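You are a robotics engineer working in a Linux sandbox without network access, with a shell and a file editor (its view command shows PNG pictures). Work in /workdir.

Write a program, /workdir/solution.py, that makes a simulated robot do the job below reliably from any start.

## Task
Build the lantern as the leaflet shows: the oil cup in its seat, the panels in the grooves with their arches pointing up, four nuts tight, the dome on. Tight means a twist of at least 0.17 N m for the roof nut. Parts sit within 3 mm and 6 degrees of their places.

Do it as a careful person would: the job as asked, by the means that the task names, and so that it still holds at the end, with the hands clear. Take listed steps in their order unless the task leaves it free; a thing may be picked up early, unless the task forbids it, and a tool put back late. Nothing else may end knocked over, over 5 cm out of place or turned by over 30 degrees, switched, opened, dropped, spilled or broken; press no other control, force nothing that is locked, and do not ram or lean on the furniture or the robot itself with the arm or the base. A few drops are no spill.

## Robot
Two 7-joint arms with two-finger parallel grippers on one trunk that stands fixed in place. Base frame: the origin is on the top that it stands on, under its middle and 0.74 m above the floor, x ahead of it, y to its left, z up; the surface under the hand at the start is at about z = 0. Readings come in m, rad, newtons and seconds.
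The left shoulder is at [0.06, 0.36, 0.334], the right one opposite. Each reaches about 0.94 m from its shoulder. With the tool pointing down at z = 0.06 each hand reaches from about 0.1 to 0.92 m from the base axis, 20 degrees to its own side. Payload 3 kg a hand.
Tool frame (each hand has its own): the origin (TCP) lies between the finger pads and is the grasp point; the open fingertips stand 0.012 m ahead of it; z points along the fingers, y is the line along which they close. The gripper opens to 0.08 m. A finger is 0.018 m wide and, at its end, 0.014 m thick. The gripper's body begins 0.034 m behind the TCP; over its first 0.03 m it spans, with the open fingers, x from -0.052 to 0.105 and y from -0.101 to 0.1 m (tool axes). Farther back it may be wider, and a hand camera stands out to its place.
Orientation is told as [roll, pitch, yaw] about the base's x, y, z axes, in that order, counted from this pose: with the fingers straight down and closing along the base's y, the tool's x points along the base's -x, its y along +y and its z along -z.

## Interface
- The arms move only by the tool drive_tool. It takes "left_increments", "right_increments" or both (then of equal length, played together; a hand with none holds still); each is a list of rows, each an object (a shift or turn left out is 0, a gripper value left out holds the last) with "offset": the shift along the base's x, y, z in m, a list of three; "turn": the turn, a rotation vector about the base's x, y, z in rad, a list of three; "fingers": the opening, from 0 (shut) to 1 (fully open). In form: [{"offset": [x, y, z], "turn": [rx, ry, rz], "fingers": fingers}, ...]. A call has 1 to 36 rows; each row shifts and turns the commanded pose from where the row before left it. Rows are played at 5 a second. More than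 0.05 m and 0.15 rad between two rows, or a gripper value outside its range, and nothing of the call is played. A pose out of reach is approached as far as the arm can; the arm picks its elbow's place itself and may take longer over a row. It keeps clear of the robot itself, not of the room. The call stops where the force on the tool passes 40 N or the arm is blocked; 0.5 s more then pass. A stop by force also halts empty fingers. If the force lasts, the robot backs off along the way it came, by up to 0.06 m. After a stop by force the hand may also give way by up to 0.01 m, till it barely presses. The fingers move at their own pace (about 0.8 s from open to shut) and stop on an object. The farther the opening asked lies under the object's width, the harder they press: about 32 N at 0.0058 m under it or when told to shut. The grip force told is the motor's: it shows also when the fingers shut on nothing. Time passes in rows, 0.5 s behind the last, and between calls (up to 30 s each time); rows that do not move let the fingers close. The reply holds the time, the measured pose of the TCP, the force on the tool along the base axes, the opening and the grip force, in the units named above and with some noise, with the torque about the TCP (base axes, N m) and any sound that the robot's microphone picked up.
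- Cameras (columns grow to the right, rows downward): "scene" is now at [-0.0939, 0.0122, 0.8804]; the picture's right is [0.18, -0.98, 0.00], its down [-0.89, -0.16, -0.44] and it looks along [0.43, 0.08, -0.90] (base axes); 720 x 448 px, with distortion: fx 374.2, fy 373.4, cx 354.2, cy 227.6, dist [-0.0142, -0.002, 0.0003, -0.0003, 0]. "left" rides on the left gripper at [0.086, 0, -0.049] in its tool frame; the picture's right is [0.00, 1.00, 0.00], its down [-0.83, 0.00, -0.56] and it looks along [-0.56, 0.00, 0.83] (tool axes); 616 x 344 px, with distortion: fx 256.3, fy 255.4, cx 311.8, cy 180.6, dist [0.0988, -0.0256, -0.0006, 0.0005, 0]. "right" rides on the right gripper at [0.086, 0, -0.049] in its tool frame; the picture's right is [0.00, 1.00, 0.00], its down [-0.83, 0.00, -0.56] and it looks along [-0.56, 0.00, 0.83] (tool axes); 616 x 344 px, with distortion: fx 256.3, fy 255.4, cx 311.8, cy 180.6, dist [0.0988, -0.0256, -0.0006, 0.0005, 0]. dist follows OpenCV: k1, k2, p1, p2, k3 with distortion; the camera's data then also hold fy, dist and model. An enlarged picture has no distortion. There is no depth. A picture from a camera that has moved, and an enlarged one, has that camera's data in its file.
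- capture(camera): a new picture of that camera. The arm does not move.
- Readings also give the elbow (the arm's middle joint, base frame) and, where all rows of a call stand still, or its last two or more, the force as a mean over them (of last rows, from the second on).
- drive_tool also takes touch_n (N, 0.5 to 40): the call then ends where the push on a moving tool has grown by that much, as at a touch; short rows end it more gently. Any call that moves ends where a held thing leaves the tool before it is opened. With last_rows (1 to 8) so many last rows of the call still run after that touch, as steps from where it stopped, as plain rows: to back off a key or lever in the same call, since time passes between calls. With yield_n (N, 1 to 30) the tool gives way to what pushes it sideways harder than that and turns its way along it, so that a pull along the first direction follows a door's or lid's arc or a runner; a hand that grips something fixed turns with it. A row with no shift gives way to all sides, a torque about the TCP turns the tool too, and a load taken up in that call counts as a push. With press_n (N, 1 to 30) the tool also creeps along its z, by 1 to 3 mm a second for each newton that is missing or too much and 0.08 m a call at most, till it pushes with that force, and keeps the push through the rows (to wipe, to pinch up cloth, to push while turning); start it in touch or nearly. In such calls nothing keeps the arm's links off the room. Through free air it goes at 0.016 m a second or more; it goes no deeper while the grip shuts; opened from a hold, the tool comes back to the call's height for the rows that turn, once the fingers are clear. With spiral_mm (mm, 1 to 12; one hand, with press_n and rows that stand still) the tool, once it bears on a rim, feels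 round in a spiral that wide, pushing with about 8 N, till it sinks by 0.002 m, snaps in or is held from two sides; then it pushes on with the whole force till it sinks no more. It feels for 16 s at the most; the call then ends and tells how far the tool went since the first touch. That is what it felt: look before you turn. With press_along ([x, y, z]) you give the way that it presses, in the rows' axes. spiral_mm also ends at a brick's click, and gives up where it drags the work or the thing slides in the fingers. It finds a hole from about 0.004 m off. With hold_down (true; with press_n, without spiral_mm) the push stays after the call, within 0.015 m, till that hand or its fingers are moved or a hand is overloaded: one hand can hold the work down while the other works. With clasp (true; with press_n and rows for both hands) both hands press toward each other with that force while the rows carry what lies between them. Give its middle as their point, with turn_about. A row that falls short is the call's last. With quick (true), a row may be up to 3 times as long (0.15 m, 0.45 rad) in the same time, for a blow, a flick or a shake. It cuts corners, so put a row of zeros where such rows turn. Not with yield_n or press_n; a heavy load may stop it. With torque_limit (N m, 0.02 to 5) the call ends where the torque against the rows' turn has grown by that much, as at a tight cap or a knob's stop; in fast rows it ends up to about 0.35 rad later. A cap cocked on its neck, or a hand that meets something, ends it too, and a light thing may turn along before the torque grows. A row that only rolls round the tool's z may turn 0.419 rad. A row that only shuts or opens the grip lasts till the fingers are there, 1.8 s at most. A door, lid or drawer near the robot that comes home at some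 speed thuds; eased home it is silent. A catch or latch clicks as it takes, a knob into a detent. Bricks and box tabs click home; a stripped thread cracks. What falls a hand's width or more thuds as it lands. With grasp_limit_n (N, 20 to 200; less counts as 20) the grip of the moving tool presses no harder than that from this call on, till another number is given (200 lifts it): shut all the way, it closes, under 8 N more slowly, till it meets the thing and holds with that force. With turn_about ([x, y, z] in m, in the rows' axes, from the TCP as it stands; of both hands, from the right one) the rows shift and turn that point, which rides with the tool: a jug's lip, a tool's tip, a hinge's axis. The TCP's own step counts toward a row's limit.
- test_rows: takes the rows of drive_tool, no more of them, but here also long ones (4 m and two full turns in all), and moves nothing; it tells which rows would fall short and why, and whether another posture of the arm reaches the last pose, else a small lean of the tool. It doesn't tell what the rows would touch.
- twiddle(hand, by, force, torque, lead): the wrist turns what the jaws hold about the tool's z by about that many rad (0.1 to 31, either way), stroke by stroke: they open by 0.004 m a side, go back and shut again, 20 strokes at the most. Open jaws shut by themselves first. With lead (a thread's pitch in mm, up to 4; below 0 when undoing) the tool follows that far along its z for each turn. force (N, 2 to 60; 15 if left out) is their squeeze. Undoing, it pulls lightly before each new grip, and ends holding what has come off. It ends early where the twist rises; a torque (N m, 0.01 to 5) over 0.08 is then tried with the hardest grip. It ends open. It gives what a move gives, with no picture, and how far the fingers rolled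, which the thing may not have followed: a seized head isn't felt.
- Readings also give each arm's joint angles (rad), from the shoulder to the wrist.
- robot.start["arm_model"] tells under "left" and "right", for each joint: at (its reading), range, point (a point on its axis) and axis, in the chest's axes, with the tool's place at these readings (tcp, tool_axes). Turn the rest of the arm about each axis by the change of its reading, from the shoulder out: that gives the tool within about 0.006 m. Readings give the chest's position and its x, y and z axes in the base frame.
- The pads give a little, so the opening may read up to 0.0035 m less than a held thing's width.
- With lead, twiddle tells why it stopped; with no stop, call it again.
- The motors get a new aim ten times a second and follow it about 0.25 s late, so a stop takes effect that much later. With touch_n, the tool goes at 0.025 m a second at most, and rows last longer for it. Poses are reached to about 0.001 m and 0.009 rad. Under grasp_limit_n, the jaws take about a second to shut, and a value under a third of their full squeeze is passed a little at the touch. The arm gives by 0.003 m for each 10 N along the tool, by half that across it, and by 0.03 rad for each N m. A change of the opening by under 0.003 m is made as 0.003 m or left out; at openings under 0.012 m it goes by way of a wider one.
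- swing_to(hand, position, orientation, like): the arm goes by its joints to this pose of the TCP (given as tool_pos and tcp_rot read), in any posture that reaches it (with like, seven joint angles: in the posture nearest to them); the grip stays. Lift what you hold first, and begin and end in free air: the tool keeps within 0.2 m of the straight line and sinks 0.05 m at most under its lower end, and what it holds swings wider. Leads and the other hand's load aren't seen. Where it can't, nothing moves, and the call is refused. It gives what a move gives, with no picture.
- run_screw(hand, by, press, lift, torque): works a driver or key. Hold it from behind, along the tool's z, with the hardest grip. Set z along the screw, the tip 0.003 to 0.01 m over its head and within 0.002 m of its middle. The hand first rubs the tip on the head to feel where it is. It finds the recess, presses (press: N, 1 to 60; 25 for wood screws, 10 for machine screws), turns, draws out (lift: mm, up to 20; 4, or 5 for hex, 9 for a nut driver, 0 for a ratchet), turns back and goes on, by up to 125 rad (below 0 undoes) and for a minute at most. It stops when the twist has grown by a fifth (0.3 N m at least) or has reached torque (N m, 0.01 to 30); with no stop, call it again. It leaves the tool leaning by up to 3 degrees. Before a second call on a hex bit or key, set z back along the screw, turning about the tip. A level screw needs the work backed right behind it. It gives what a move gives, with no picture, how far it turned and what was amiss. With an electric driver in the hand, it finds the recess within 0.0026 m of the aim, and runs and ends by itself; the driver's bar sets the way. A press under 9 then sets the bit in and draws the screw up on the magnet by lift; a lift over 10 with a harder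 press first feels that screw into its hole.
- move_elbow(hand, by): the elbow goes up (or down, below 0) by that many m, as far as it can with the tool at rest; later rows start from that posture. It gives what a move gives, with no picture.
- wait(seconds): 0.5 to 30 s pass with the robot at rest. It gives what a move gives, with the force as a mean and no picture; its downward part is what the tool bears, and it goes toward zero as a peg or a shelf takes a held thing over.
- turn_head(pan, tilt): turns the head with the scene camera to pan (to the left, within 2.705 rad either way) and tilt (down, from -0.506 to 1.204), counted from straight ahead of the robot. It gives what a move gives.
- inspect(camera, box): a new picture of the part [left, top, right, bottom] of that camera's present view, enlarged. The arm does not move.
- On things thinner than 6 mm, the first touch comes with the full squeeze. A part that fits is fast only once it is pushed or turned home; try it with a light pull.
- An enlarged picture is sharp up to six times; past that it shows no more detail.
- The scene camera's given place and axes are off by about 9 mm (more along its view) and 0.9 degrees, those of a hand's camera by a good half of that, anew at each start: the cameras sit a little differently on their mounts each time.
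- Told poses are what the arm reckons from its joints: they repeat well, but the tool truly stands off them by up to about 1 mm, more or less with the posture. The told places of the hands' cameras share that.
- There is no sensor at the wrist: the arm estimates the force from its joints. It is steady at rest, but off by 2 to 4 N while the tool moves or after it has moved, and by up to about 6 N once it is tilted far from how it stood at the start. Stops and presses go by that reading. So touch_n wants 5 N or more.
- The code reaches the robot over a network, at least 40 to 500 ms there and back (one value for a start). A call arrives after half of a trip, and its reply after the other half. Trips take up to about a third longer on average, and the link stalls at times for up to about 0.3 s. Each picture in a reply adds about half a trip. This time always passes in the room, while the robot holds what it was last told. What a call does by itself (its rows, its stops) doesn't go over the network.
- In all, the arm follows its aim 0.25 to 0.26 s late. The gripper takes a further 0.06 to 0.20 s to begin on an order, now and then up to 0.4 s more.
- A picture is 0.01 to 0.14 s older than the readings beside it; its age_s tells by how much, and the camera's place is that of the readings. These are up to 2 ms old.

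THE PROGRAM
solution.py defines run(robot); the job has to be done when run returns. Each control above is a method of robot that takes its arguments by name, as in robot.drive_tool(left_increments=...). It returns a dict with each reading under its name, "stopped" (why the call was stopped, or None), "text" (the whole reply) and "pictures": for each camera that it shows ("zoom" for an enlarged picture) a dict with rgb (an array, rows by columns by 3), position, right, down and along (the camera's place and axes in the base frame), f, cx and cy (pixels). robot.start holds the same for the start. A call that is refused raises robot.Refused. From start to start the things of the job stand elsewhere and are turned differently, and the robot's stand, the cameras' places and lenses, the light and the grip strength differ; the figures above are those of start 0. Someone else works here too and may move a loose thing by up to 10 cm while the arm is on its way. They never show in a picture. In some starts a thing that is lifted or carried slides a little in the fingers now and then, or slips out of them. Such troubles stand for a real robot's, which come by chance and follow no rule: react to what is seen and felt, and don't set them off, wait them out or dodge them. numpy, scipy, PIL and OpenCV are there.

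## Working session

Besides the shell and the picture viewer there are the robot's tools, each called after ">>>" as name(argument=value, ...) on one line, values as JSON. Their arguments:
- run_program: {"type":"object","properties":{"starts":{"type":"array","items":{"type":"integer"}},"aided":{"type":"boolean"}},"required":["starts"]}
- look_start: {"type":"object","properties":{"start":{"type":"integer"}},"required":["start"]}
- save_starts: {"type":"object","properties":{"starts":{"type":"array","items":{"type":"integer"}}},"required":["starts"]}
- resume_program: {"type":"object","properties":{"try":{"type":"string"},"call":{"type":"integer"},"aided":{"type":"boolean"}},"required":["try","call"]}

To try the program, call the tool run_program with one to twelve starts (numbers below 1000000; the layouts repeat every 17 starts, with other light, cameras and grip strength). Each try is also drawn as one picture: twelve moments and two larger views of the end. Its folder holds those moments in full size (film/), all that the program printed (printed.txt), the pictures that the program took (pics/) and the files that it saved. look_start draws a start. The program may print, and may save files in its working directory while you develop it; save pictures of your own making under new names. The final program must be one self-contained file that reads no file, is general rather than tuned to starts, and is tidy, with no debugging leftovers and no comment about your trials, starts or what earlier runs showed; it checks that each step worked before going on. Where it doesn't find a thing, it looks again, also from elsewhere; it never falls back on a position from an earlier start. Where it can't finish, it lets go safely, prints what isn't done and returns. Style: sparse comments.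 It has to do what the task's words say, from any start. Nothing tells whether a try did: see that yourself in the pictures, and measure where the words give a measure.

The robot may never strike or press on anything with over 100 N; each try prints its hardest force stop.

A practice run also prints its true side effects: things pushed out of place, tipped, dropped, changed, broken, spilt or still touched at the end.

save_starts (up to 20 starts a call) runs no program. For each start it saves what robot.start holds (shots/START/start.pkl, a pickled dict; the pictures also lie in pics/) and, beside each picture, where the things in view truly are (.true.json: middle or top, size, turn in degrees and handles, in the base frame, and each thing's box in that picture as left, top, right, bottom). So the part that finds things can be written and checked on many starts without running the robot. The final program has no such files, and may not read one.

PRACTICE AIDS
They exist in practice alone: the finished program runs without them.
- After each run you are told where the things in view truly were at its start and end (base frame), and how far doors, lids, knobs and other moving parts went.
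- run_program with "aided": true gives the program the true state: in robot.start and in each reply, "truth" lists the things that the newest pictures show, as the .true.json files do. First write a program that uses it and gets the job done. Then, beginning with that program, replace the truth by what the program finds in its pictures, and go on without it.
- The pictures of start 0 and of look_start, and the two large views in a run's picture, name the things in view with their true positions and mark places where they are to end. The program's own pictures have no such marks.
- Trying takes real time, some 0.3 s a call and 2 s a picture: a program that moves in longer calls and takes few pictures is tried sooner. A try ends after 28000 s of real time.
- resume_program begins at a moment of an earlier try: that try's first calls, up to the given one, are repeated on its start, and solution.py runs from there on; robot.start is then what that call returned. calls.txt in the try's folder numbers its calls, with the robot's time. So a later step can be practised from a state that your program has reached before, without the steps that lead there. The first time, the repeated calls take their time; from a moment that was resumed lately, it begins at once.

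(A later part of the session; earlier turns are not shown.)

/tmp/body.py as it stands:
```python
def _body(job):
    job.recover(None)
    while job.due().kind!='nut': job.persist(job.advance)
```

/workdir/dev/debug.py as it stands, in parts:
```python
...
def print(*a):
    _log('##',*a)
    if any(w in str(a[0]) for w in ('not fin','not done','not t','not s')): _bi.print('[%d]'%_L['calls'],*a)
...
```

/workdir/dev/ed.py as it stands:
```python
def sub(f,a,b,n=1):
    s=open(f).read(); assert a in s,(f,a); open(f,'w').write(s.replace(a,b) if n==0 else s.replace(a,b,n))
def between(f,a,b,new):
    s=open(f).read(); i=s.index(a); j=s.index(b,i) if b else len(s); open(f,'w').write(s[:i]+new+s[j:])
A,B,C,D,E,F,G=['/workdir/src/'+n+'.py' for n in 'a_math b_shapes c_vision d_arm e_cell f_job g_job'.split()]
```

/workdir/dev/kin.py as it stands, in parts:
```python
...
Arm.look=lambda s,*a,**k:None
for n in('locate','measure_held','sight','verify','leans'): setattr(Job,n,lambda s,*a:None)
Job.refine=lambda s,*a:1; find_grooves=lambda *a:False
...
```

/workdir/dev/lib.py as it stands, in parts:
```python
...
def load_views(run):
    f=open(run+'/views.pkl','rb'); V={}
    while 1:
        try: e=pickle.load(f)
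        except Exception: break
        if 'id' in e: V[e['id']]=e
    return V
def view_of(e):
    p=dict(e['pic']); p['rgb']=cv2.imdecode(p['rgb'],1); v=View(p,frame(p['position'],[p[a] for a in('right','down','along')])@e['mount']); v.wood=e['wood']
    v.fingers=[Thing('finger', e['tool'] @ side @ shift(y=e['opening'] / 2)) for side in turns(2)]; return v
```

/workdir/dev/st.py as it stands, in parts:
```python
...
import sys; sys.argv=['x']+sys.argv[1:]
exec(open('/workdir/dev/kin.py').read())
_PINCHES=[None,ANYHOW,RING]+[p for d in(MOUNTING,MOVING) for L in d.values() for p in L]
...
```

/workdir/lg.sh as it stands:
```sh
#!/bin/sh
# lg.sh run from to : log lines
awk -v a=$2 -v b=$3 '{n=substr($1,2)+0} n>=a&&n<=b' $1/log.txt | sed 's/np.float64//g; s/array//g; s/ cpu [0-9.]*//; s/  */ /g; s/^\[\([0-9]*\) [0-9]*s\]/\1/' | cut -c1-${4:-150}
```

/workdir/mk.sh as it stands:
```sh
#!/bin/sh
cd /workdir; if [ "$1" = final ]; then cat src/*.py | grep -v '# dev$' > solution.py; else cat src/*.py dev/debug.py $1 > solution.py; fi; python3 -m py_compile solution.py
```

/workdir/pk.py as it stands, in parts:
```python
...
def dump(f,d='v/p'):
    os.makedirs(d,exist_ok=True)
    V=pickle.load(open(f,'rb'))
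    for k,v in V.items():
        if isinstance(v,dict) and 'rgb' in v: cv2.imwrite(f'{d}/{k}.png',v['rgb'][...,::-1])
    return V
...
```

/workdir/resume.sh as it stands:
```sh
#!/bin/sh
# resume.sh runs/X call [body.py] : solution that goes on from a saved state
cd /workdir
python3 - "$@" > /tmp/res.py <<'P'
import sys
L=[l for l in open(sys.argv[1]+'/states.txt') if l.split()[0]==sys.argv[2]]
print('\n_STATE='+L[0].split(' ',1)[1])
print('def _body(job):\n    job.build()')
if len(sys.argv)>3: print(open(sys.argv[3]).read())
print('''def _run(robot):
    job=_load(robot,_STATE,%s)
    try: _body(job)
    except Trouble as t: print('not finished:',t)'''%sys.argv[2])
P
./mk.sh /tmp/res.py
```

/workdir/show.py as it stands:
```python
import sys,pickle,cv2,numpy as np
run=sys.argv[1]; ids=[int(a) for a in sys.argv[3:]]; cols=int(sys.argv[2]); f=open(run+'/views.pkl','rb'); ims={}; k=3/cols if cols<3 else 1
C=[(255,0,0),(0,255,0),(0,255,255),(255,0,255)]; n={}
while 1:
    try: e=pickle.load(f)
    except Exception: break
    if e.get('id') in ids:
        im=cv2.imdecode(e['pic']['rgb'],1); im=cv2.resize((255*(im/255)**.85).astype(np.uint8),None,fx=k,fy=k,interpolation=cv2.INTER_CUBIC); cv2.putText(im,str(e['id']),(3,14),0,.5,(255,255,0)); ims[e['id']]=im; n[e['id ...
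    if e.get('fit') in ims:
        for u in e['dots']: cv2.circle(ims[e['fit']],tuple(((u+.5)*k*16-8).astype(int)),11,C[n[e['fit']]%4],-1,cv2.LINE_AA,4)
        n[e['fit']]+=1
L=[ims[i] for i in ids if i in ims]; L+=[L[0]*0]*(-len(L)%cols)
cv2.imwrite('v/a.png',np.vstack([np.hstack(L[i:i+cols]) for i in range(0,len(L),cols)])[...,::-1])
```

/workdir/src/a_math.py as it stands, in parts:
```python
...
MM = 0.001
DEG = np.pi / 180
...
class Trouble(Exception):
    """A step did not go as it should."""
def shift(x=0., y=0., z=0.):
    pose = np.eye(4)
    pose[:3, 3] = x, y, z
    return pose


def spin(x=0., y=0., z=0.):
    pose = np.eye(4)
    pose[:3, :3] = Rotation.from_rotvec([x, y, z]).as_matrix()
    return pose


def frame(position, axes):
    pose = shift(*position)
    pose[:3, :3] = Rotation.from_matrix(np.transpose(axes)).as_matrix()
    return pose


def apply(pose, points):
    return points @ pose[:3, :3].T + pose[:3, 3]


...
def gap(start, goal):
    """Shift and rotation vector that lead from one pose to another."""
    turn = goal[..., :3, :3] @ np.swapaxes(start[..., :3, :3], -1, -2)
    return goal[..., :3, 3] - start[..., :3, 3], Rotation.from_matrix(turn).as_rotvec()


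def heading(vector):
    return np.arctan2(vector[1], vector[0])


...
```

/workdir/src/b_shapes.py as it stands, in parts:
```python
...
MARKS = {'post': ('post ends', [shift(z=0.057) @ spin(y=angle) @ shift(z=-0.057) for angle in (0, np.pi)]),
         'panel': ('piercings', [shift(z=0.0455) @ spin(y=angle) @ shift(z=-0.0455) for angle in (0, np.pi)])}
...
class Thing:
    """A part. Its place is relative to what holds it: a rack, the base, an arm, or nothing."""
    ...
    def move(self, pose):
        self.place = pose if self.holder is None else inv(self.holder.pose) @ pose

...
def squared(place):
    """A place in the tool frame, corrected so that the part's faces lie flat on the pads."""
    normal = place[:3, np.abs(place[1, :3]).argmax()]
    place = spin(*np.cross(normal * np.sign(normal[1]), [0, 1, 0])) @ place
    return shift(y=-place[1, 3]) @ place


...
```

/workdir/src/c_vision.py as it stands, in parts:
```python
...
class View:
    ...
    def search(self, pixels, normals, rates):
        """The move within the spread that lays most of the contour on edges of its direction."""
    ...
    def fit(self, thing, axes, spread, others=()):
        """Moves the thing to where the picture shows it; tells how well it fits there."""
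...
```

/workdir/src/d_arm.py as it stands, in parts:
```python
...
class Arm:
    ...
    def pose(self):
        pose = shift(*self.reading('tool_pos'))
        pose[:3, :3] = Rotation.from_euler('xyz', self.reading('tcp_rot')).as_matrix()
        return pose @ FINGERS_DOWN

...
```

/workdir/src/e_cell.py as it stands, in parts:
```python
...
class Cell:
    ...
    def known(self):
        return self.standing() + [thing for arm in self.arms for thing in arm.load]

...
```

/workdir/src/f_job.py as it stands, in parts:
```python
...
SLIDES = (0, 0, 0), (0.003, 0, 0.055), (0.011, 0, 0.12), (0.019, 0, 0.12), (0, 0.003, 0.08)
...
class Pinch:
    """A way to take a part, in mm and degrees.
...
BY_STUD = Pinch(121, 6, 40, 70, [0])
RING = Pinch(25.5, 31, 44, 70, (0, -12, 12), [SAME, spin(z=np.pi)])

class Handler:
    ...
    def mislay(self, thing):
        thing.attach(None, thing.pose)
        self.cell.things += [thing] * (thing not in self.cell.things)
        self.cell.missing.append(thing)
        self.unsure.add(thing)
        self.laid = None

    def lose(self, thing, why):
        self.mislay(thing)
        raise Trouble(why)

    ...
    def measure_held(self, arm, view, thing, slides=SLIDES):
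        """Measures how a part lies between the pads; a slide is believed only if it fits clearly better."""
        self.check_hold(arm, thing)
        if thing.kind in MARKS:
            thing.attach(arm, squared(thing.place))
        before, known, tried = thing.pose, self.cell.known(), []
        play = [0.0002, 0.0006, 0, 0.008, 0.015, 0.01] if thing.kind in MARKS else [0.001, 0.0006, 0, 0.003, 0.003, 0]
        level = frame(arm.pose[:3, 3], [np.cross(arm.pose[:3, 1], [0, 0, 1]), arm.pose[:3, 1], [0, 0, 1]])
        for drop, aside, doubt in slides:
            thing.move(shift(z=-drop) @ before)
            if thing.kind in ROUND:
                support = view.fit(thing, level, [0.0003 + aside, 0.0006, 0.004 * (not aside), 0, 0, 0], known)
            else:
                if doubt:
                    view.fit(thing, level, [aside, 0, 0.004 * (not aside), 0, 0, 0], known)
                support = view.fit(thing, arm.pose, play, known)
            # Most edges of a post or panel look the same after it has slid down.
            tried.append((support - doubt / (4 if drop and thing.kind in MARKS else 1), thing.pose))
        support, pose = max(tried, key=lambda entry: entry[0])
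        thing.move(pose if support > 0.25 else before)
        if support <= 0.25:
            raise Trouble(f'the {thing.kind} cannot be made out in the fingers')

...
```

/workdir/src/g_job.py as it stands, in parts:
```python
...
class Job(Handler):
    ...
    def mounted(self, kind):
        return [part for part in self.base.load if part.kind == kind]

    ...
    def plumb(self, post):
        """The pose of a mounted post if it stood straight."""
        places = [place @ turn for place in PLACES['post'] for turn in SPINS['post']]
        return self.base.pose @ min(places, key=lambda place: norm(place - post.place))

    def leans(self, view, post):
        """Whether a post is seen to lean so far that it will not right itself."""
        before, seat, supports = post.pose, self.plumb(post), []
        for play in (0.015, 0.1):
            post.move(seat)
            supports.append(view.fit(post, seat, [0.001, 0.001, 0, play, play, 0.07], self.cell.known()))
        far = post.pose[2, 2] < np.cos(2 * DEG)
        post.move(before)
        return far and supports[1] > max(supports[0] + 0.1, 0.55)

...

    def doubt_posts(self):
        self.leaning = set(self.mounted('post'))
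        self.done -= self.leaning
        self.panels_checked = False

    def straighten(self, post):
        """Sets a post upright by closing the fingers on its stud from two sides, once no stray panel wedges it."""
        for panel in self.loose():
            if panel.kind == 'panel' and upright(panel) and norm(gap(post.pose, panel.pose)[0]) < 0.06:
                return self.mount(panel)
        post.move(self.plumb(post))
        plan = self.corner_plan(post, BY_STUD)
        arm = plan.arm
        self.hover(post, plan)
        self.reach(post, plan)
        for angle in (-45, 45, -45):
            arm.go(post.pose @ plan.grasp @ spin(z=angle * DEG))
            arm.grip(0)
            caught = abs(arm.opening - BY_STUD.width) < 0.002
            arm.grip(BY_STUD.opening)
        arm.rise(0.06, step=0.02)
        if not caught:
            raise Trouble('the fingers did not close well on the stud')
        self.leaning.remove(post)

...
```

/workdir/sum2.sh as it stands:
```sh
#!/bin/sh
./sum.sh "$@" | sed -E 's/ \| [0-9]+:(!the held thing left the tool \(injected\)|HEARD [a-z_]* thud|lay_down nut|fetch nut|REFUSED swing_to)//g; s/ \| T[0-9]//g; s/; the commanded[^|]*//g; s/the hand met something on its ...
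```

```bash
cd /workdir && cat > dev/h1.py <<'P'
import os; os.environ['OMP_NUM_THREADS']=os.environ['OPENBLAS_NUM_THREADS']='1'
exec(open('/workdir/dev/lib.py').read())
import re
R=re.compile(r'fit v(\d+) post\* (\S+) .* err \[(.*?)\]\s+(\S+) tilt (\S+)/(\S+)')
rows=[]
for run in sorted(glob.glob('runs/053*')+glob.glob('runs/04[1246]_start*')):
    if not os.path.exists(run+'/views.pkl'): continue
    seen={}
    for l in open(run+'/log.txt'):
        m=R.search(l)
        if m: seen.setdefault(int(m[1]),[]).append(m)
    ids=[k for k,v in seen.items() if len(v)>5 and float(v[0][5])<3]
    odd=[k for k in ids if float(seen[k][0][6])>2.5 or abs(float(seen[k][0][3].split()[2]))>2.5]
    ids=odd[:5]+[k for k in ids if k not in odd][:2]
    V=load_views(run)
    for k in ids:
        e=V[k]; tr=e['pic'].get('truth') or e.get('truth'); T=e['tool']
        t=min([t for t in tr if t['name']=='grooved post'],key=lambda t:norm(t['centre']-T[:3,3]))
        rows.append((run[5:],k,e,t,float(seen[k][0][6]),float(seen[k][0][2])))
pickle.dump(rows,open('/tmp/h1.pkl','wb')); print(len(rows),rows[0][3])
P
python3 dev/h1.py
```

```text
100 {'name': 'grooved post', 'centre': [0.415, 0.188, 0.201], 'size': [0.014, 0.014, 0.115], 'yaw': 58.0, 'tilt': 0, 'foot_top_z': [0.143, 0.258]}
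```

```bash
cd /workdir && cat > dev/h2.py <<'P'
import os; os.environ['OMP_NUM_THREADS']=os.environ['OPENBLAS_NUM_THREADS']='1'
exec(open('/workdir/dev/lib.py').read())
rows=pickle.load(open('/tmp/h1.pkl','rb')); N=[]
for run,k,e,t,tilt,s0 in rows:
    v=view_of(e); T=e['tool']; h=heading(T[:3,1])
    yaw=min([h+q*np.pi/2 for q in range(4)],key=lambda a:-np.cos(a-t['yaw']*DEG))
    before=shift(*T[:3,3])@spin(z=yaw)@shift(z=-.091); th=Thing('post',before); th.move(T@squared(inv(T)@before)); before=th.pose
    level=frame(T[:3,3],[np.cross(T[:3,1],[0,0,1]),T[:3,1],[0,0,1]]); play=[0.0002,0.0006,0,0.008,0.015,0.01]
    def res(s): return (s,(apply(th.pose,np.array([0,0,.0575]))-t['centre'])/MM,np.arccos(th.pose[2,2])/DEG)
    A=[]
    for drop,aside,doubt in SLIDES:
        th.move(shift(z=-drop)@before)
        if doubt: v.fit(th,level,[aside,0,0.004*(not aside),0,0,0],[th])
        A.append(res(v.fit(th,T,play,[th])-doubt/(4 if drop else 1)))
    B=[]
    for drop in (-.008,0,.008,.016):
        th.move(shift(z=-drop)@before); v.fit(th,level,[.003,0.0003,0.005,0.004,0.14,0.005],[th]); B.append(res(v.fit(th,T,play,[th])))
    a=max(A,key=lambda x:x[0]); b=max(B,key=lambda x:x[0])
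    odd=t['tilt']>2 or abs(a[1][2])>2.5 or abs(b[1][2])>2.5 or b[0]-a[0]>.04
    if odd: print(run,k,'true tilt',t['tilt'],'A %.2f'%a[0],a[1].round(),'%.0f'%a[2],'| B %.2f'%b[0],b[1].round(),'%.0f'%b[2])
    else: N.append((a[0],b[0]-a[0],b[2]))
print(len(N),np.percentile(N,[0,10,50,90,100],axis=0).T)
P
time python3 dev/h2.py
```

```text
041_start64 395 true tilt 0 A 0.64 [-1. -0. -7.] 0 | B 0.88 [-1. -0. -1.] 0
041_start64 397 true tilt 0 A 0.61 [-0. -1. -6.] 0 | B 0.84 [-0. -1.  4.] 3
041_start64 559 true tilt 7 A 0.65 [ 1. -1. -7.] 0 | B 0.81 [ 1. -1. -0.] 6
041_start64 561 true tilt 8 A 0.63 [  0.  -0. -11.] 0 | B 0.73 [ 0. -0. -3.] 5
041_start64 463 true tilt 0 A 0.71 [-0.  0. -2.] 0 | B 0.75 [ 1. -0.  3.] 1
041_start64 465 true tilt 0 A 0.72 [ 0.  1. -2.] 0 | B 0.75 [-1.  2. -4.] 0
041_start69 275 true tilt 1 A 0.72 [1. 2. 1.] 0 | B 0.80 [-1.  0. -1.] 2
041_start70 222 true tilt 0 A 0.84 [ 1. -0.  0.] 0 | B 0.85 [ 2. -1.  4.] 2
041_start70 224 true tilt 0 A 0.86 [1. 0. 0.] 0 | B 0.86 [ 2. -0.  9.] 0
041_start73 231 true tilt 1 A 0.91 [ 0. -2.  0.] 0 | B 0.90 [ 0. -2.  8.] 1
041_start74 299 true tilt 1 A 0.64 [ 0.  0. -0.] 0 | B 0.70 [-0. -1. -1.] 1
041_start74 301 true tilt 1 A 0.66 [ 1.  1. 21.] 1 | B 0.75 [-0. -1. 16.] 2
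041_start74 313 true tilt 1 A 0.75 [ 2. -1. 14.] 0 | B 0.82 [ 1. -0. -1.] 2
041_start74 315 true tilt 3 A 0.63 [ 3. -2.  0.] 1 | B 0.83 [ 0. -0. -0.] 2
042_start64 339 true tilt 11 A 0.74 [4. 6. 0.] 0 | B 0.79 [ 3.  4. -3.] 1
042_start64 342 true tilt 11 A 0.66 [ 1.  2. -0.] 0 | B 0.77 [ 1.  2. -5.] 1
042_start64 352 true tilt 11 A 0.62 [ 3.  5. -2.] 1 | B 0.72 [ 1.  2. -5.] 1
044_start75 371 true tilt 0 A 0.72 [ 0.  0. -2.] 0 | B 0.78 [-0. -1.  0.] 1
044_start77 269 true tilt 0 A 0.74 [ 1. -0.  0.] 0 | B 0.83 [-1. -1. -1.] 1
044_start78 452 true tilt 1 A 0.78 [-1. -1. -1.] 0 | B 0.84 [-0. -0. -1.] 0
044_start78 455 true tilt 2 A 0.73 [-1. -0. -1.] 0 | B 0.85 [ 1. -0. -2.] 2
044_start78 465 true tilt 0 A 0.74 [-1. -1. -1.] 1 | B 0.86 [ 1. -1. -2.] 1
044_start78 475 true tilt 1 A 0.69 [ 1. -0. 11.] 1 | B 0.81 [ 0. -0. -2.] 1
044_start78 489 true tilt 0 A 0.75 [-1. -0. -0.] 1 | B 0.81 [-0. -0. -1.] 1
044_start78 321 true tilt 1 A 0.87 [ 1. -1.  0.] 0 | B 0.91 [ 0. -1. -0.] 1
044_start78 324 true tilt 1 A 0.79 [ 2. -1. -1.] 0 | B 0.92 [-0. -1. -3.] 0
046_start79 397 true tilt 1 A 0.72 [ 1. -1.  3.] 0 | B 0.78 [ 1. -1.  0.] 2
046_start79 407 true tilt 4 A 0.71 [ 3. -2.  7.] 1 | B 0.81 [ 2. -0. -1.] 4
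046_start79 336 true tilt 1 A 0.79 [-1. -1. -1.] 0 | B 0.86 [-2. -2.  3.] 2
046_start79 339 true tilt 1 A 0.79 [-1. -2. -0.] 0 | B 0.86 [-2. -2.  3.] 2
046_start83 241 true tilt 0 A 0.86 [ 1.  0. -1.] 0 | B 0.93 [-0.  0. -2.] 1
046_start86 197 true tilt 0 A 0.68 [1. 1. 0.] 0 | B 0.79 [-0. -0. -6.] 3
053_start107 231 true tilt 0 A 0.78 [-0. -1. -1.] 0 | B 0.82 [-0. -2.  4.] 2
053_start107 234 true tilt 0 A 0.80 [-1. -0. -1.] 0 | B 0.84 [-1. -2. -1.] 0
053_start109 283 true tilt 1 A 0.87 [ 0. -0. -0.] 0 | B 0.92 [-1. -0. -1.] 1
053_start109 286 true tilt 1 A 0.79 [0. 0. 0.] 0 | B 0.85 [-1.  0. -3.] 0
053_start110 322 true tilt 0 A 0.84 [ 2. -1.  1.] 0 | B 0.83 [ 1. -1.  9.] 1
053_start113 347 true tilt 45 A 0.30 [ 14.  20. -45.] 0 | B 0.42 [ 14.  21. -41.] 5
053_start113 350 true tilt 46 A 0.33 [ 13.  18. -46.] 1 | B 0.45 [ 13.  19. -42.] 5
053_start113 358 true tilt 4 A 0.37 [  6.   9. -17.] 1 | B 0.47 [  6.   9. -17.] 4
053_start113 366 true tilt 3 A 0.36 [  6.   9. -18.] 0 | B 0.46 [  7.  10. -16.] 3
053_start113 381 true tilt 2 A 0.33 [  6.   9. -17.] 1 | B 0.51 [  8.  12. -12.] 4
053_start116 259 true tilt 0 A 0.68 [-1. -1. -1.] 1 | B 0.77 [ 0. -0. -1.] 0
053_start116 262 true tilt 1 A 0.67 [-1. -1. -0.] 0 | B 0.77 [ 0. -0.  1.] 1
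053_start117 230 true tilt 0 A 0.88 [ 0. -1. -2.] 0 | B 0.95 [-1. -1. -4.] 0
053_start120 237 true tilt 1 A 0.63 [ 1.  2. -1.] 0 | B 0.65 [ 1.  1. -3.] 1
053_start120 240 true tilt 1 A 0.71 [ 1.  2. -1.] 0 | B 0.86 [-2. -1. -5.] 1
053_start121 243 true tilt 1 A 0.87 [ 1. -1. -0.] 0 | B 0.87 [ 1. -1.  8.] 0
053_start123 233 true tilt 1 A 0.76 [-1.  1. -1.] 0 | B 0.80 [-0.  1. -2.] 1
51 [[ 0.66  0.74  0.83  0.89  0.94]
 [-0.    0.    0.01  0.03  0.04]
 [ 0.02  0.12  0.51  1.32  2.32]]
real	1m40.843s
user	1m28.299s
sys	0m4.064s
```

```bash
cd /workdir && python3 - <<'P'
exec(open('/workdir/dev/ed.py').read())
sub(F,"RING = Pinch(25.5, 31,","RING = Pinch((26.2, 27.8, 27.8), 31,")
sub(F,'''        for drop, aside, doubt in slides:
''','''        swivel = 0.14 * (thing.kind == 'post' and thing in self.unsure)
        for drop, aside, doubt in slides:
''')
sub(F,"view.fit(thing, level, [aside, 0, 0.004 * (not aside), 0, 0, 0], known)","view.fit(thing, level, [aside, 0, 0.004 * (not aside), 0, swivel, 0], known)")
between(G,"    def leans(self, view, post):","    def doubt_posts",'''    def stance(self, view, post):
        """How well a view shows a mounted post, and whether it leans so far that it will not right itself."""
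        before, seat, supports = post.pose, self.plumb(post), []
        for play in (0.015, 0.1):
            post.move(seat)
            supports.append(view.fit(post, seat, [0.001, 0.001, 0, play, play, 0.07], self.cell.known()))
        far = post.pose[2, 2] < np.cos(2 * DEG)
        post.move(before)
        return max(supports), far and supports[1] > max(supports[0] + 0.1, 0.55)

    def check_posts(self, views):
        """Notes mounted posts that have been knocked askew or out."""
        for post in [] if self.mounted('roof') else self.mounted('post'):
            support, leans = np.max([self.stance(view, post) for view in views], 0)
            if leans:
                self.doubt_posts()
            elif 0 < support < 0.45 and post not in self.unsure:
                self.doubt_posts()
                self.mislay(post)

''')
sub(G,'''            raise Trouble('the fingers did not close well on the stud')''','''            self.lose(post, 'the fingers did not close well on the stud')''')
sub('/workdir/dev/kin.py',"'verify','leans')","'verify','check_posts')")
P
grep -n "leans" dev/debug.py dev/faults.py | cut -c1-120; cut -d' ' -f1 runs/053_start113/states.txt | tr '\n' ' '; ./resume.sh runs/053_start113 335 /tmp/body.py; grep -n "def advance" -A12 src/g_job.py
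```

```text
26 26 26 47 67 88 91 111 130 130 149 168 187 212 241 267 281 304 320 335 374 379 393 397 427 455 483 510 537 553 570 573 588 591 606 609 624 627 642 645 660 663 678 681 696 699 714 717 733 736 751 754 491:    def advance(self):
492-        part = self.due()
493-        if self.settled(part):
494-            self.done.add(part)
495-        elif part in self.leaning and part.holder is self.base:
496-            self.straighten(part)
497-        elif part.kind == 'roof' and not self.panels_checked:
498-            self.check_panels()
499-        else:
500-            self.mount(part)
501-
502-    def build(self):
503-        steps = dict.fromkeys(self.parts, 0)
```

```bash
cd /workdir && python3 - <<'P'
exec(open('/workdir/dev/ed.py').read())
sub(F,'''        self.cell.things += [thing] * (thing not in self.cell.things)
        self.cell.missing.append(thing)
''','''        for things in (self.cell.things, self.cell.missing):
            things += [thing] * (thing not in things)
''')
P
./resume.sh runs/053_start113 335 /tmp/body.py
```

```text
(no output)
```

>>> resume_program(try="053_start113", call=335, aided=true)

```text
start 113: the program ran to its end; ended at 1020 s after 274 calls; force stops 0; side effects: none; picture: runs/054_start113/film.png
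truly, at the start (base frame, m): lantern base middle [0.45, 0.021, 0.009], turned -126.0 degrees; oil cup middle [0.26, -0.09, 0.013], turned -122.0 degrees; lantern roof middle [0.464, -0.188, 0.009], turned -85.0 degrees; grooved post middle [0.249, 0.3, 0.064], turned -125.0 degrees; pierced panel middle [0.375, 0.223, 0.052], turned -107.0 degrees; grooved post middle [0.219, 0.258, 0.064], turned -125.0 degrees; pierced panel middle [0.413, 0.212, 0.052], turned -107.0 degrees; grooved post middle [0.19, 0.215, 0.064], turned -125.0 degrees; pierced panel middle [0.451, 0.2, 0.052], turned -107.0 degrees; grooved post middle [0.16, 0.172, 0.064], turned -125.0 degrees; pierced panel middle [0.49, 0.188, 0.052], turned -107.0 degrees; lantern dome middle [0.355, -0.403, 0.039], turned 165.0 degrees; roof nut middle [0.211, -0.325, 0.012], turned 178.0 degrees; roof nut middle [0.312, -0.186, 0.012], turned -77.0 degrees; roof nut middle [0.348, -0.278, 0.012], turned 53.0 degrees; roof nut middle [0.166, -0.064, 0.012], turned -168.0 degrees
truly, at the end (base frame, m): lantern base middle [0.45, 0.021, 0.009], turned -126.0 degrees; lantern roof middle [0.45, 0.021, 0.114], turned -36.0 degrees; grooved post middle [0.508, 0.03, 0.06], turned 144.0 degrees; pierced panel middle [0.475, 0.054, 0.059], turned 144.0 degrees; grooved post middle [0.392, 0.012, 0.06], turned -36.0 degrees; pierced panel middle [0.484, -0.004, 0.059], turned -126.0 degrees; grooved post middle [0.459, -0.036, 0.06], turned 54.0 degrees; pierced panel middle [0.417, 0.045, 0.059], turned 54.0 degrees; grooved post middle [0.441, 0.078, 0.06], turned -126.0 degrees; pierced panel middle [0.425, -0.012, 0.059], turned 144.0 degrees; lantern dome middle [0.355, -0.403, 0.039], turned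 165.0 degrees; roof nut middle [0.521, 0.402, 0.017], turned 30.0 degrees; roof nut middle [0.322, -0.182, 0.017], turned -30.0 degrees; roof nut middle [0.221, -0.001, 0.017], turned -30.0 degrees; roof nut middle [0.602, -0.118, 0.017], turned 91.0 degrees; panel rack middle [0.431, 0.206, 0.011], turned -107.0 degrees
```

```bash
cd /workdir && ./sum2.sh runs/054_start113 | cut -c1-900; grep "post\*" runs/054_start113/log.txt | head -12 | cut -c1-140
```

```text
== runs/054_start113
340:!the post is not where it was | 342:seek post | 375:doubt_posts | 375:straighten post | 609:END cpu 99.352714459
[421 754s]   fit v421 post* 0.21 mv [-0.4 -0.8  0. ] [-0.5  0.2  0.1] err [-2.4 -3.1  3.2] 0.3 tilt 0.6/0
[421 754s]   fit v421 post* 0.39 mv [ -7.8 -10.8   1.5] [-6.6  4.8  0. ] err [-5.2 -7.   1.1] 0.2 tilt 8.2/0
[421 754s]   fit v421 post* 0.40 mv [-0.  -0.2  0. ] [-0.1  0.   0.1] err [-5.2 -7.1  1.1] 0.3 tilt 8.3/0
[421 754s]   fit v421 post* 0.21 mv [ -7.8 -10.9   1.7] [-6.2  4.5  0. ] err [-5.5 -7.5 -6.6] 0.2 tilt 7.6/0
[421 754s]   fit v421 post* 0.28 mv [ 0.3  0.5 -0.1] [ 0.2 -0.3  0. ] err [-5.5 -7.2 -6.6] 0.2 tilt 7.3/0
[421 754s]   fit v421 post* 0.19 mv [ 1.7  2.4 -3.8] [ 1.2 -0.9 -0. ] err [ -1.3  -1.7 -19.7] 0.2 tilt 1.5/0
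[421 754s]   fit v421 post* 0.19 mv [-0.5  0.3  0. ] [ 0.1  0.2 -0. ] err [ -1.7  -1.5 -19.6] 0.2 tilt 1.5/0
[421 754s]   fit v421 post* 0.42 mv [1.6 2.2 0. ] [-0.1  0.1  0. ] err [-0.5 -0.6  3.2] 0.2 tilt 0.1/0
[421 754s]   fit v421 post* 0.42 mv [-0.2  0.1 -0. ] [ 0.1  0.1 -0.2] err [-0.6 -0.5  3.2] 0.0 tilt 0.3/0
[424 759s]   fit v424 post* 0.40 mv [ 0.4  0.2 -0. ] [ 0.2 -0.2  0. ] err [-4.6 -6.7  0.3] -0.3 tilt 0.5/8
[424 759s]   fit v424 post* 0.36 mv [0.3 0.4 2.8] [ 0.2 -0.2 -0. ] err [-4.7 -6.6  0.2] -0.3 tilt 0.5/8
[424 759s]   fit v424 post* 0.40 mv [ 0.1 -0.   0. ] [-0.  -0.1  0. ] err [-4.6 -6.6  0.2] -0.3 tilt 0.5/8
```

```bash
cd /workdir && ./lg.sh runs/054_start113 375 470 140 | grep -v "fit v.* \(nut\|base\|roof\)\|merit" | tail -n +8 | head -60; python3 show.py runs/054_start113 3 412 414 421 424 425 433
```

```text
375 fit v371 post 0.72 mv [-0.5 0.8 0. ] [ 2.3 -0.8 -0.7] err [-1.4 0.7 -0.5] -0.5 tilt 2.5/4
375 fit v373 post 0.40 mv [0.5 0.1 0. ] [0.1 0.1 0.8] err [ 0.6 2.2 -0.5] 1.0 tilt 0.2/4
375 fit v373 post 0.85 mv [2. 1.7 0. ] [ 3.6 -2.3 -0.5] err [-0.3 0.3 -0.6] -0.3 tilt 4.3/4
375 fit v375 post 0.48 mv [-0.3 -0.7 0. ] [ 1.1 -1.1 0.9] err [-1.4 0.5 -0.5] 1.0 tilt 1.5/4
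375 fit v375 post 0.78 mv [0.8 1. 0. ] [ 3.1 -2.4 -0.5] err [-1.7 0.1 -0.6] -0.3 tilt 4.0/4
375 doubt_posts
375 candidates (([0.4 , 0.02, 0.07]), [371, 373, 375])
375 ## votes [0.02 0. ]
375 straighten post
391 straighten post
407 choose ('post', 4.24, 'left', ([0.59, 0.01, 0.14, 2.38, 0.2 , 0.84, 1.47]), 'pinch 0 tilt 10')
407 approach post 
411 fit v411 post 0.49 mv [-1.3 -1.7 -3.4] [ 0. 0. -1.] err [-2.6 0. 0.3] -9.9 tilt 46.8/46
411 fit v411 post 0.33 mv [-7. 1.5 -0.7] [-0. -0. 1.6] err [-6.8 2.2 3. ] -7.4 tilt 46.8/46
413 ## votes [0.02 0. ]
413 take post 
420 insert left post 
421 fit v421 post* 0.21 mv [-0.4 -0.8 0. ] [-0.5 0.2 0.1] err [-2.4 -3.1 3.2] 0.3 tilt 0.6/0
421 fit v421 post* 0.39 mv [ -7.8 -10.8 1.5] [-6.6 4.8 0. ] err [-5.2 -7. 1.1] 0.2 tilt 8.2/0
421 fit v421 post* 0.40 mv [-0. -0.2 0. ] [-0.1 0. 0.1] err [-5.2 -7.1 1.1] 0.3 tilt 8.3/0
421 fit v421 post* 0.21 mv [ -7.8 -10.9 1.7] [-6.2 4.5 0. ] err [-5.5 -7.5 -6.6] 0.2 tilt 7.6/0
421 fit v421 post* 0.28 mv [ 0.3 0.5 -0.1] [ 0.2 -0.3 0. ] err [-5.5 -7.2 -6.6] 0.2 tilt 7.3/0
421 fit v421 post* 0.19 mv [ 1.7 2.4 -3.8] [ 1.2 -0.9 -0. ] err [ -1.3 -1.7 -19.7] 0.2 tilt 1.5/0
421 fit v421 post* 0.19 mv [-0.5 0.3 0. ] [ 0.1 0.2 -0. ] err [ -1.7 -1.5 -19.6] 0.2 tilt 1.5/0
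421 fit v421 post* 0.42 mv [1.6 2.2 0. ] [-0.1 0.1 0. ] err [-0.5 -0.6 3.2] 0.2 tilt 0.1/0
421 fit v421 post* 0.42 mv [-0.2 0.1 -0. ] [ 0.1 0.1 -0.2] err [-0.6 -0.5 3.2] 0.0 tilt 0.3/0
424 fit v424 post* 0.40 mv [ 0.4 0.2 -0. ] [ 0.2 -0.2 0. ] err [-4.6 -6.7 0.3] -0.3 tilt 0.5/8
424 fit v424 post* 0.36 mv [0.3 0.4 2.8] [ 0.2 -0.2 -0. ] err [-4.7 -6.6 0.2] -0.3 tilt 0.5/8
424 fit v424 post* 0.40 mv [ 0.1 -0. 0. ] [-0. -0.1 0. ] err [-4.6 -6.6 0.2] -0.3 tilt 0.5/8
424 fit v424 post* 0.23 mv [ -8.9 -12.1 2.6] [-6.7 4.9 0. ] err [ -8.8 -12.2 -8.6] -0.3 tilt 8.1/8
424 fit v424 post* 0.23 mv [-0.2 0.2 -0. ] [0. 0. 0.] err [ -9. -12. -8.6] -0.3 tilt 8.1/8
424 fit v424 post* 0.18 mv [-10.2 -13.9 1.8] [-7.1 5.2 0. ] err [ -9.7 -13.5 -17.5] -0.3 tilt 8.6/8
424 fit v424 post* 0.23 mv [-0.3 0.1 0. ] [-0.1 0. 0. ] err [-10. -13.4 -17.5] -0.3 tilt 8.7/8
424 fit v424 post* 0.66 mv [ 9.6 13. 0.9] [ 6.6 -4.8 -0. ] err [-0. -0.3 0.7] -0.3 tilt 8.4/8
424 fit v424 post* 0.65 mv [ 0.1 -0.1 -0. ] [-0. -0.1 -0. ] err [ 0.1 -0.3 0.7] -0.3 tilt 8.4/8
425 fit v425 post* 0.69 mv [ 0.1 -0. -0. ] [-0. -0.1 0.1] err [ 0. -0.3 0.6] -0.3 tilt 8.4/8
429 ## post left [-0.7 -0. 0.4] [-4.7 2.5 -0.2]
429 release left post base 
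433 fit v433 post 0.61 mv [ 0. -0.1 0. ] [-0.1 -0.2 0.1] err [ 0.6 -0.5 -0.5] 0.1 tilt 0.2/0
433 fit v433 post 0.60 mv [-0.1 0.2 -4. ] [0. 0. 0.] err [ 0.7 -0.4 2.5] 0.1 tilt 0.0/0
433 fit v433 post 0.72 mv [0.3 0. 0. ] [-0.1 -0.2 0.9] err [ 0. -0. -0.5] 1.0 tilt 0.2/0
433 fit v433 post 0.72 mv [ 0.4 -0. 0. ] [-0.2 -0.2 0.7] err [ 0. -0. -0.5] 0.8 tilt 0.3/0
433 fit v433 post 0.80 mv [-0.2 -0.1 -0. ] [-0.1 -0. 0.8] err [ 0.2 -0.5 -0.5] 0.8 tilt 0.1/0
433 fit v433 post 0.80 mv [-0.1 -0.1 -0. ] [-0.1 -0.1 0.8] err [ 0.2 -0.5 -0.5] 0.8 tilt 0.1/0
433 fit v433 post 0.62 mv [ 0. -0.1 0. ] [-0.1 -0.2 0.1] err [ 0.6 -0.5 -0.5] 0.1 tilt 0.2/0
433 fit v433 post 0.61 mv [ 0.1 -0.1 0. ] [-0.1 -0.2 0.1] err [ 0.7 -0.6 -0.5] 0.1 tilt 0.2/0
433 choose ('post', 0.52, 'left', ([ 0.62, 0.17, 0.16, 2.14, -0.04, 0.83, -2.96]), 'pinch 0 tilt 0')
433 approach post 
437 fit v437 post 0.68 mv [-0.5 0.6 0. ] [0.6 0.7 0.4] err [ 0.1 -1.6 -0.5] 0.7 tilt 0.8/0
437 choose ('post', 2.57, 'right', ([ 0.11, 0.25, 1.25, 2.28, -0.06, 0.71, -1.15]), 'pinch 0 tilt 12')
437 approach post 
442 fit v442 post rack 0.81 mv [-0.1 -0.3 0. ] [ 0. 0. -0.] 
442 fit v442 post rack 0.81 mv [-0.1 -0.3 0. ] [ 0. 0. -0.] 
444 fit v444 post 0.77 mv [0.1 0.2 0. ] [0.4 0.4 0.1] err [ 0.3 -0.4 -0.5] 0.4 tilt 0.6/0
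444 take post 
452 insert right post 
453 fit v453 post* 0.92 mv [ 0.2 -0.4 0. ] [-0.2 -0.1 -0. ] err [ 0.6 -0.1 -0.3] 0.5 tilt 0.3/1
453 fit v453 post* 0.87 mv [0. 0. 2.6] [-0. -0. 0.] err [ 0.6 0.1 -0.7] 0.5 tilt 0.2/1
453 fit v453 post* 0.92 mv [-0.1 -0.2 0. ] [-0.1 0. -0. ] err [ 0.5 -0. -0.7] 0.5 tilt 0.3/1
453 fit v453 post* 0.67 mv [0. 0. 4.2] [-0. -0. 0.] err [ 0.6 0.1 -7.1] 0.5 tilt 0.2/1
```

View /workdir/v/a.png

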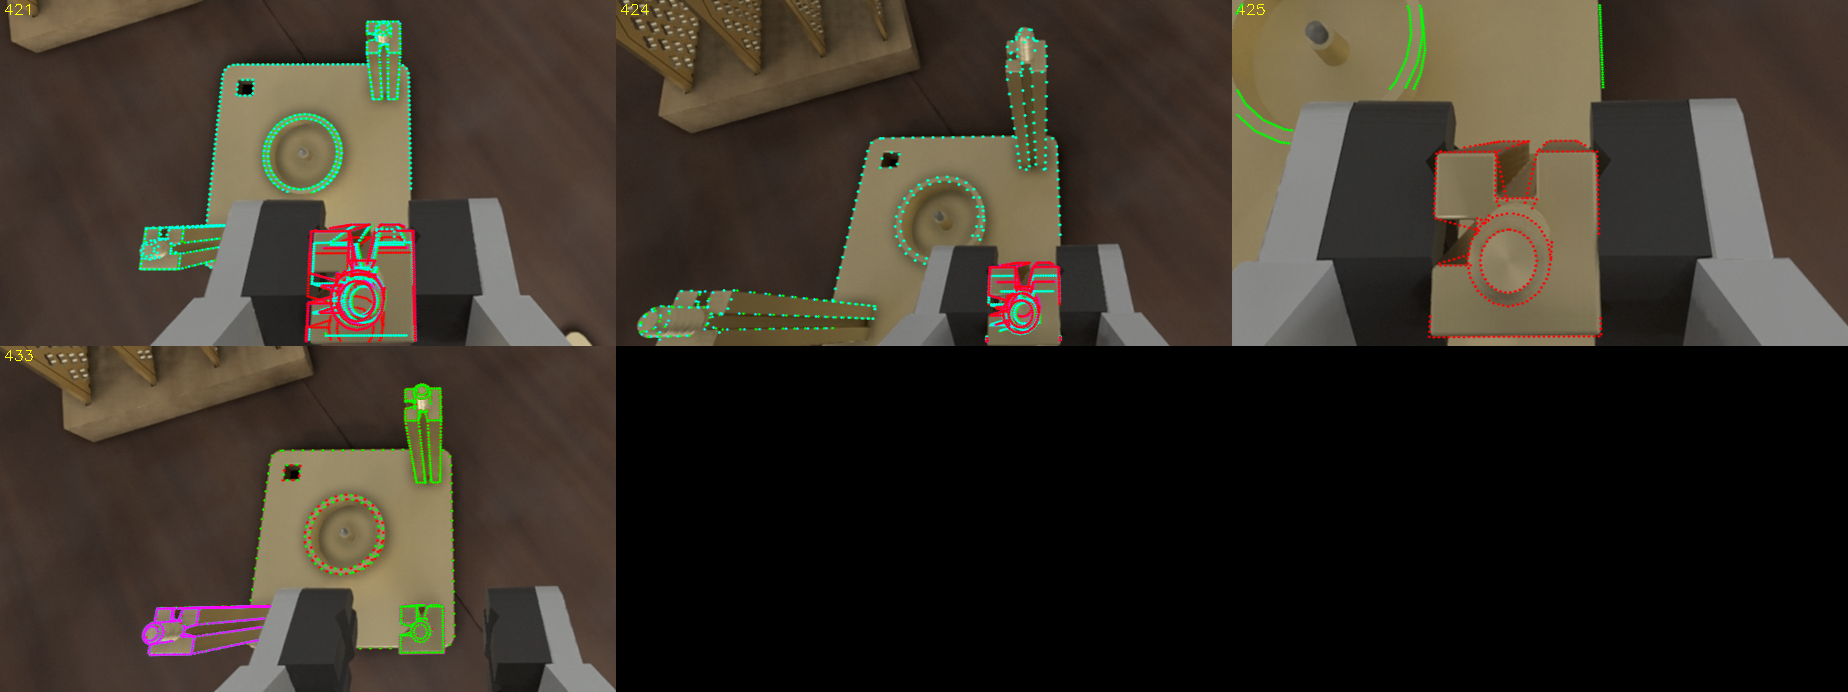

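```bash
cd /workdir && python3 - <<'P'
exec(open('/workdir/dev/ed.py').read())
sub(F,'''            tried.append((support - doubt / (4 if drop and thing.kind in MARKS else 1), thing.pose))
''','''            doubt /= 4 if drop and thing.kind in MARKS else 1
            tried.append((support - doubt - 4 * swivel * norm(gap(before, thing.pose)[1]), thing.pose))
''')
P
./resume.sh runs/053_start113 379 /tmp/body.py
```

```text
(no output)
```

>>> resume_program(try="053_start113", call=379, aided=true)

```text
start 113: the program ran to its end; ended at 1538 s after 551 calls; force stops 0; side effects: none; picture: runs/055_start113/film.png
truly, at the start (base frame, m): lantern base middle [0.45, 0.021, 0.009], turned -126.0 degrees; oil cup middle [0.26, -0.09, 0.013], turned -122.0 degrees; lantern roof middle [0.464, -0.188, 0.009], turned -85.0 degrees; grooved post middle [0.249, 0.3, 0.064], turned -125.0 degrees; pierced panel middle [0.375, 0.223, 0.052], turned -107.0 degrees; grooved post middle [0.219, 0.258, 0.064], turned -125.0 degrees; pierced panel middle [0.413, 0.212, 0.052], turned -107.0 degrees; grooved post middle [0.19, 0.215, 0.064], turned -125.0 degrees; pierced panel middle [0.451, 0.2, 0.052], turned -107.0 degrees; grooved post middle [0.16, 0.172, 0.064], turned -125.0 degrees; pierced panel middle [0.49, 0.188, 0.052], turned -107.0 degrees; lantern dome middle [0.355, -0.403, 0.039], turned 165.0 degrees; roof nut middle [0.211, -0.325, 0.012], turned 178.0 degrees; roof nut middle [0.312, -0.186, 0.012], turned -77.0 degrees; roof nut middle [0.348, -0.278, 0.012], turned 53.0 degrees; roof nut middle [0.166, -0.064, 0.012], turned -168.0 degrees
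truly, at the end (base frame, m): lantern base middle [0.45, 0.021, 0.009], turned -126.0 degrees; oil cup middle [0.45, 0.022, 0.026], turned 82.0 degrees; lantern roof middle [0.45, 0.021, 0.114], turned -126.0 degrees; grooved post middle [0.508, 0.03, 0.06], turned 144.0 degrees; pierced panel middle [0.475, 0.054, 0.059], turned 144.0 degrees; grooved post middle [0.393, 0.012, 0.06], turned -36.0 degrees; pierced panel middle [0.484, -0.004, 0.059], turned -126.0 degrees; grooved post middle [0.442, 0.078, 0.06], turned -126.0 degrees; pierced panel middle [0.417, 0.045, 0.059], turned 54.0 degrees; grooved post middle [0.459, -0.036, 0.06], turned 54.0 degrees; pierced panel middle [0.425, -0.012, 0.059], turned 144.0 degrees; lantern dome middle [0.355, -0.403, 0.039], turned 165.0 degrees; roof nut middle [0.521, 0.402, 0.017], turned 30.0 degrees; roof nut middle [0.322, -0.182, 0.017], turned -30.0 degrees; roof nut middle [0.221, -0.001, 0.017], turned -30.0 degrees; roof nut middle [0.602, -0.118, 0.017], turned 91.0 degrees
```

```bash
cd /workdir && ./sum2.sh runs/055_start113 | cut -c1-1200
```

```text
== runs/055_start113
387:seek post | 404:lay_down post | 448:doubt_posts | 451:seek post | 467:straighten post | 483:lay_down post | 521:!the post has slipped in the fingers | 533:seek post | 554:!the post has its grooves on other sides | 582:straighten post | 616:!the post has its grooves on other sides | 662:!stopped (right hand): the held thing left the tool | 666:seek post | 685:lay_down post | 685:clear_round post | 706:lay_down post | 749:post 10.1 | felt -1. | 759:!the post has its grooves on other sides | 930:END cpu 168.302177944
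```

```bash
cd /workdir && cat mk.sh && ./mk.sh final && wc solution.py && awk 'length>120' solution.py; grep -n "print(\|# dev\|truth\|open(" solution.py; python3 -m pyflakes solution.py 2>&1 | head; python3 - <<'P'
import ast,re,collections
src=open('/workdir/solution.py').read(); t=ast.parse(src)
names=collections.Counter(re.findall(r'[A-Za-z_]\w*',src))
defs=[n.name for n in ast.walk(t) if isinstance(n,(ast.FunctionDef,ast.ClassDef))]+[x.id for n in t.body if isinstance(n,ast.Assign) for x in ast.walk(n.targets[0]) if isinstance(x,ast.Name)]+[a.asname or a.name for n in t.body if isinstance(n,(ast.Import,ast.ImportFrom)) for a in n.names]
print([d for d in defs if names[d]<2])
attrs=[n.attr for n in ast.walk(t) if isinstance(n,ast.Attribute) and isinstance(n.ctx,ast.Store)]
print({a for a in attrs if names[a]<=attrs.count(a)})
P
grep -n "#" solution.py | grep -v "# ---"
```

```text
#!/bin/sh
cd /workdir; if [ "$1" = final ]; then cat src/*.py | grep -v '# dev$' > solution.py; else cat src/*.py dev/debug.py $1 > solution.py; fi; python3 -m py_compile solution.py
  2090  13255 111537 solution.py
2039:                print('trouble:', trouble)
2075:                print(f'the {arm.name} hand stays where it is:', trouble)
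2085:        print('not finished:', trouble)
2090:            print(f'not done: a {part.kind} is not', 'tight' if loose else 'in its place')
python3.13: No module named pyflakes
['run']
set()
112:        # Rounded boxes for collision checks: half widths, corner radius, bottom, top.
153:# Where the parts belong in the base's frame.
173:# The attitudes that a part can rest in on the table; the first is the one it is laid down in.
178:# The turns about its axis after which a part is taken for the same.
180:# What tells a part's head from its foot, and the turns that leave the rest of it much the same.
183:# Edges of a pad of the open hand in the tool frame; they tell how the camera sits on its mount.
690:# The most that each joint turns in one swing.
1158:# How far a part may have slid down or aside between the pads, and how much better it then has to fit.
1195:# The pinches that a part can be mounted with, and further ones to move it with.
1196:# A panel slides the last of its way by itself: held down there, it would lever the posts over.
1371:            # Most edges of a post or panel look the same after it has slid down.
1431:            # A part that leans in its socket would jam and take its holder along.
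1567:# How high over its seat a part first meets the lantern.
1569:# How far over its seat it may be let go.
1781:        # A weak grip slips before the higher twist is reached.
1960:                # The jolt that has tipped one post in its rack may have tipped them all.
```

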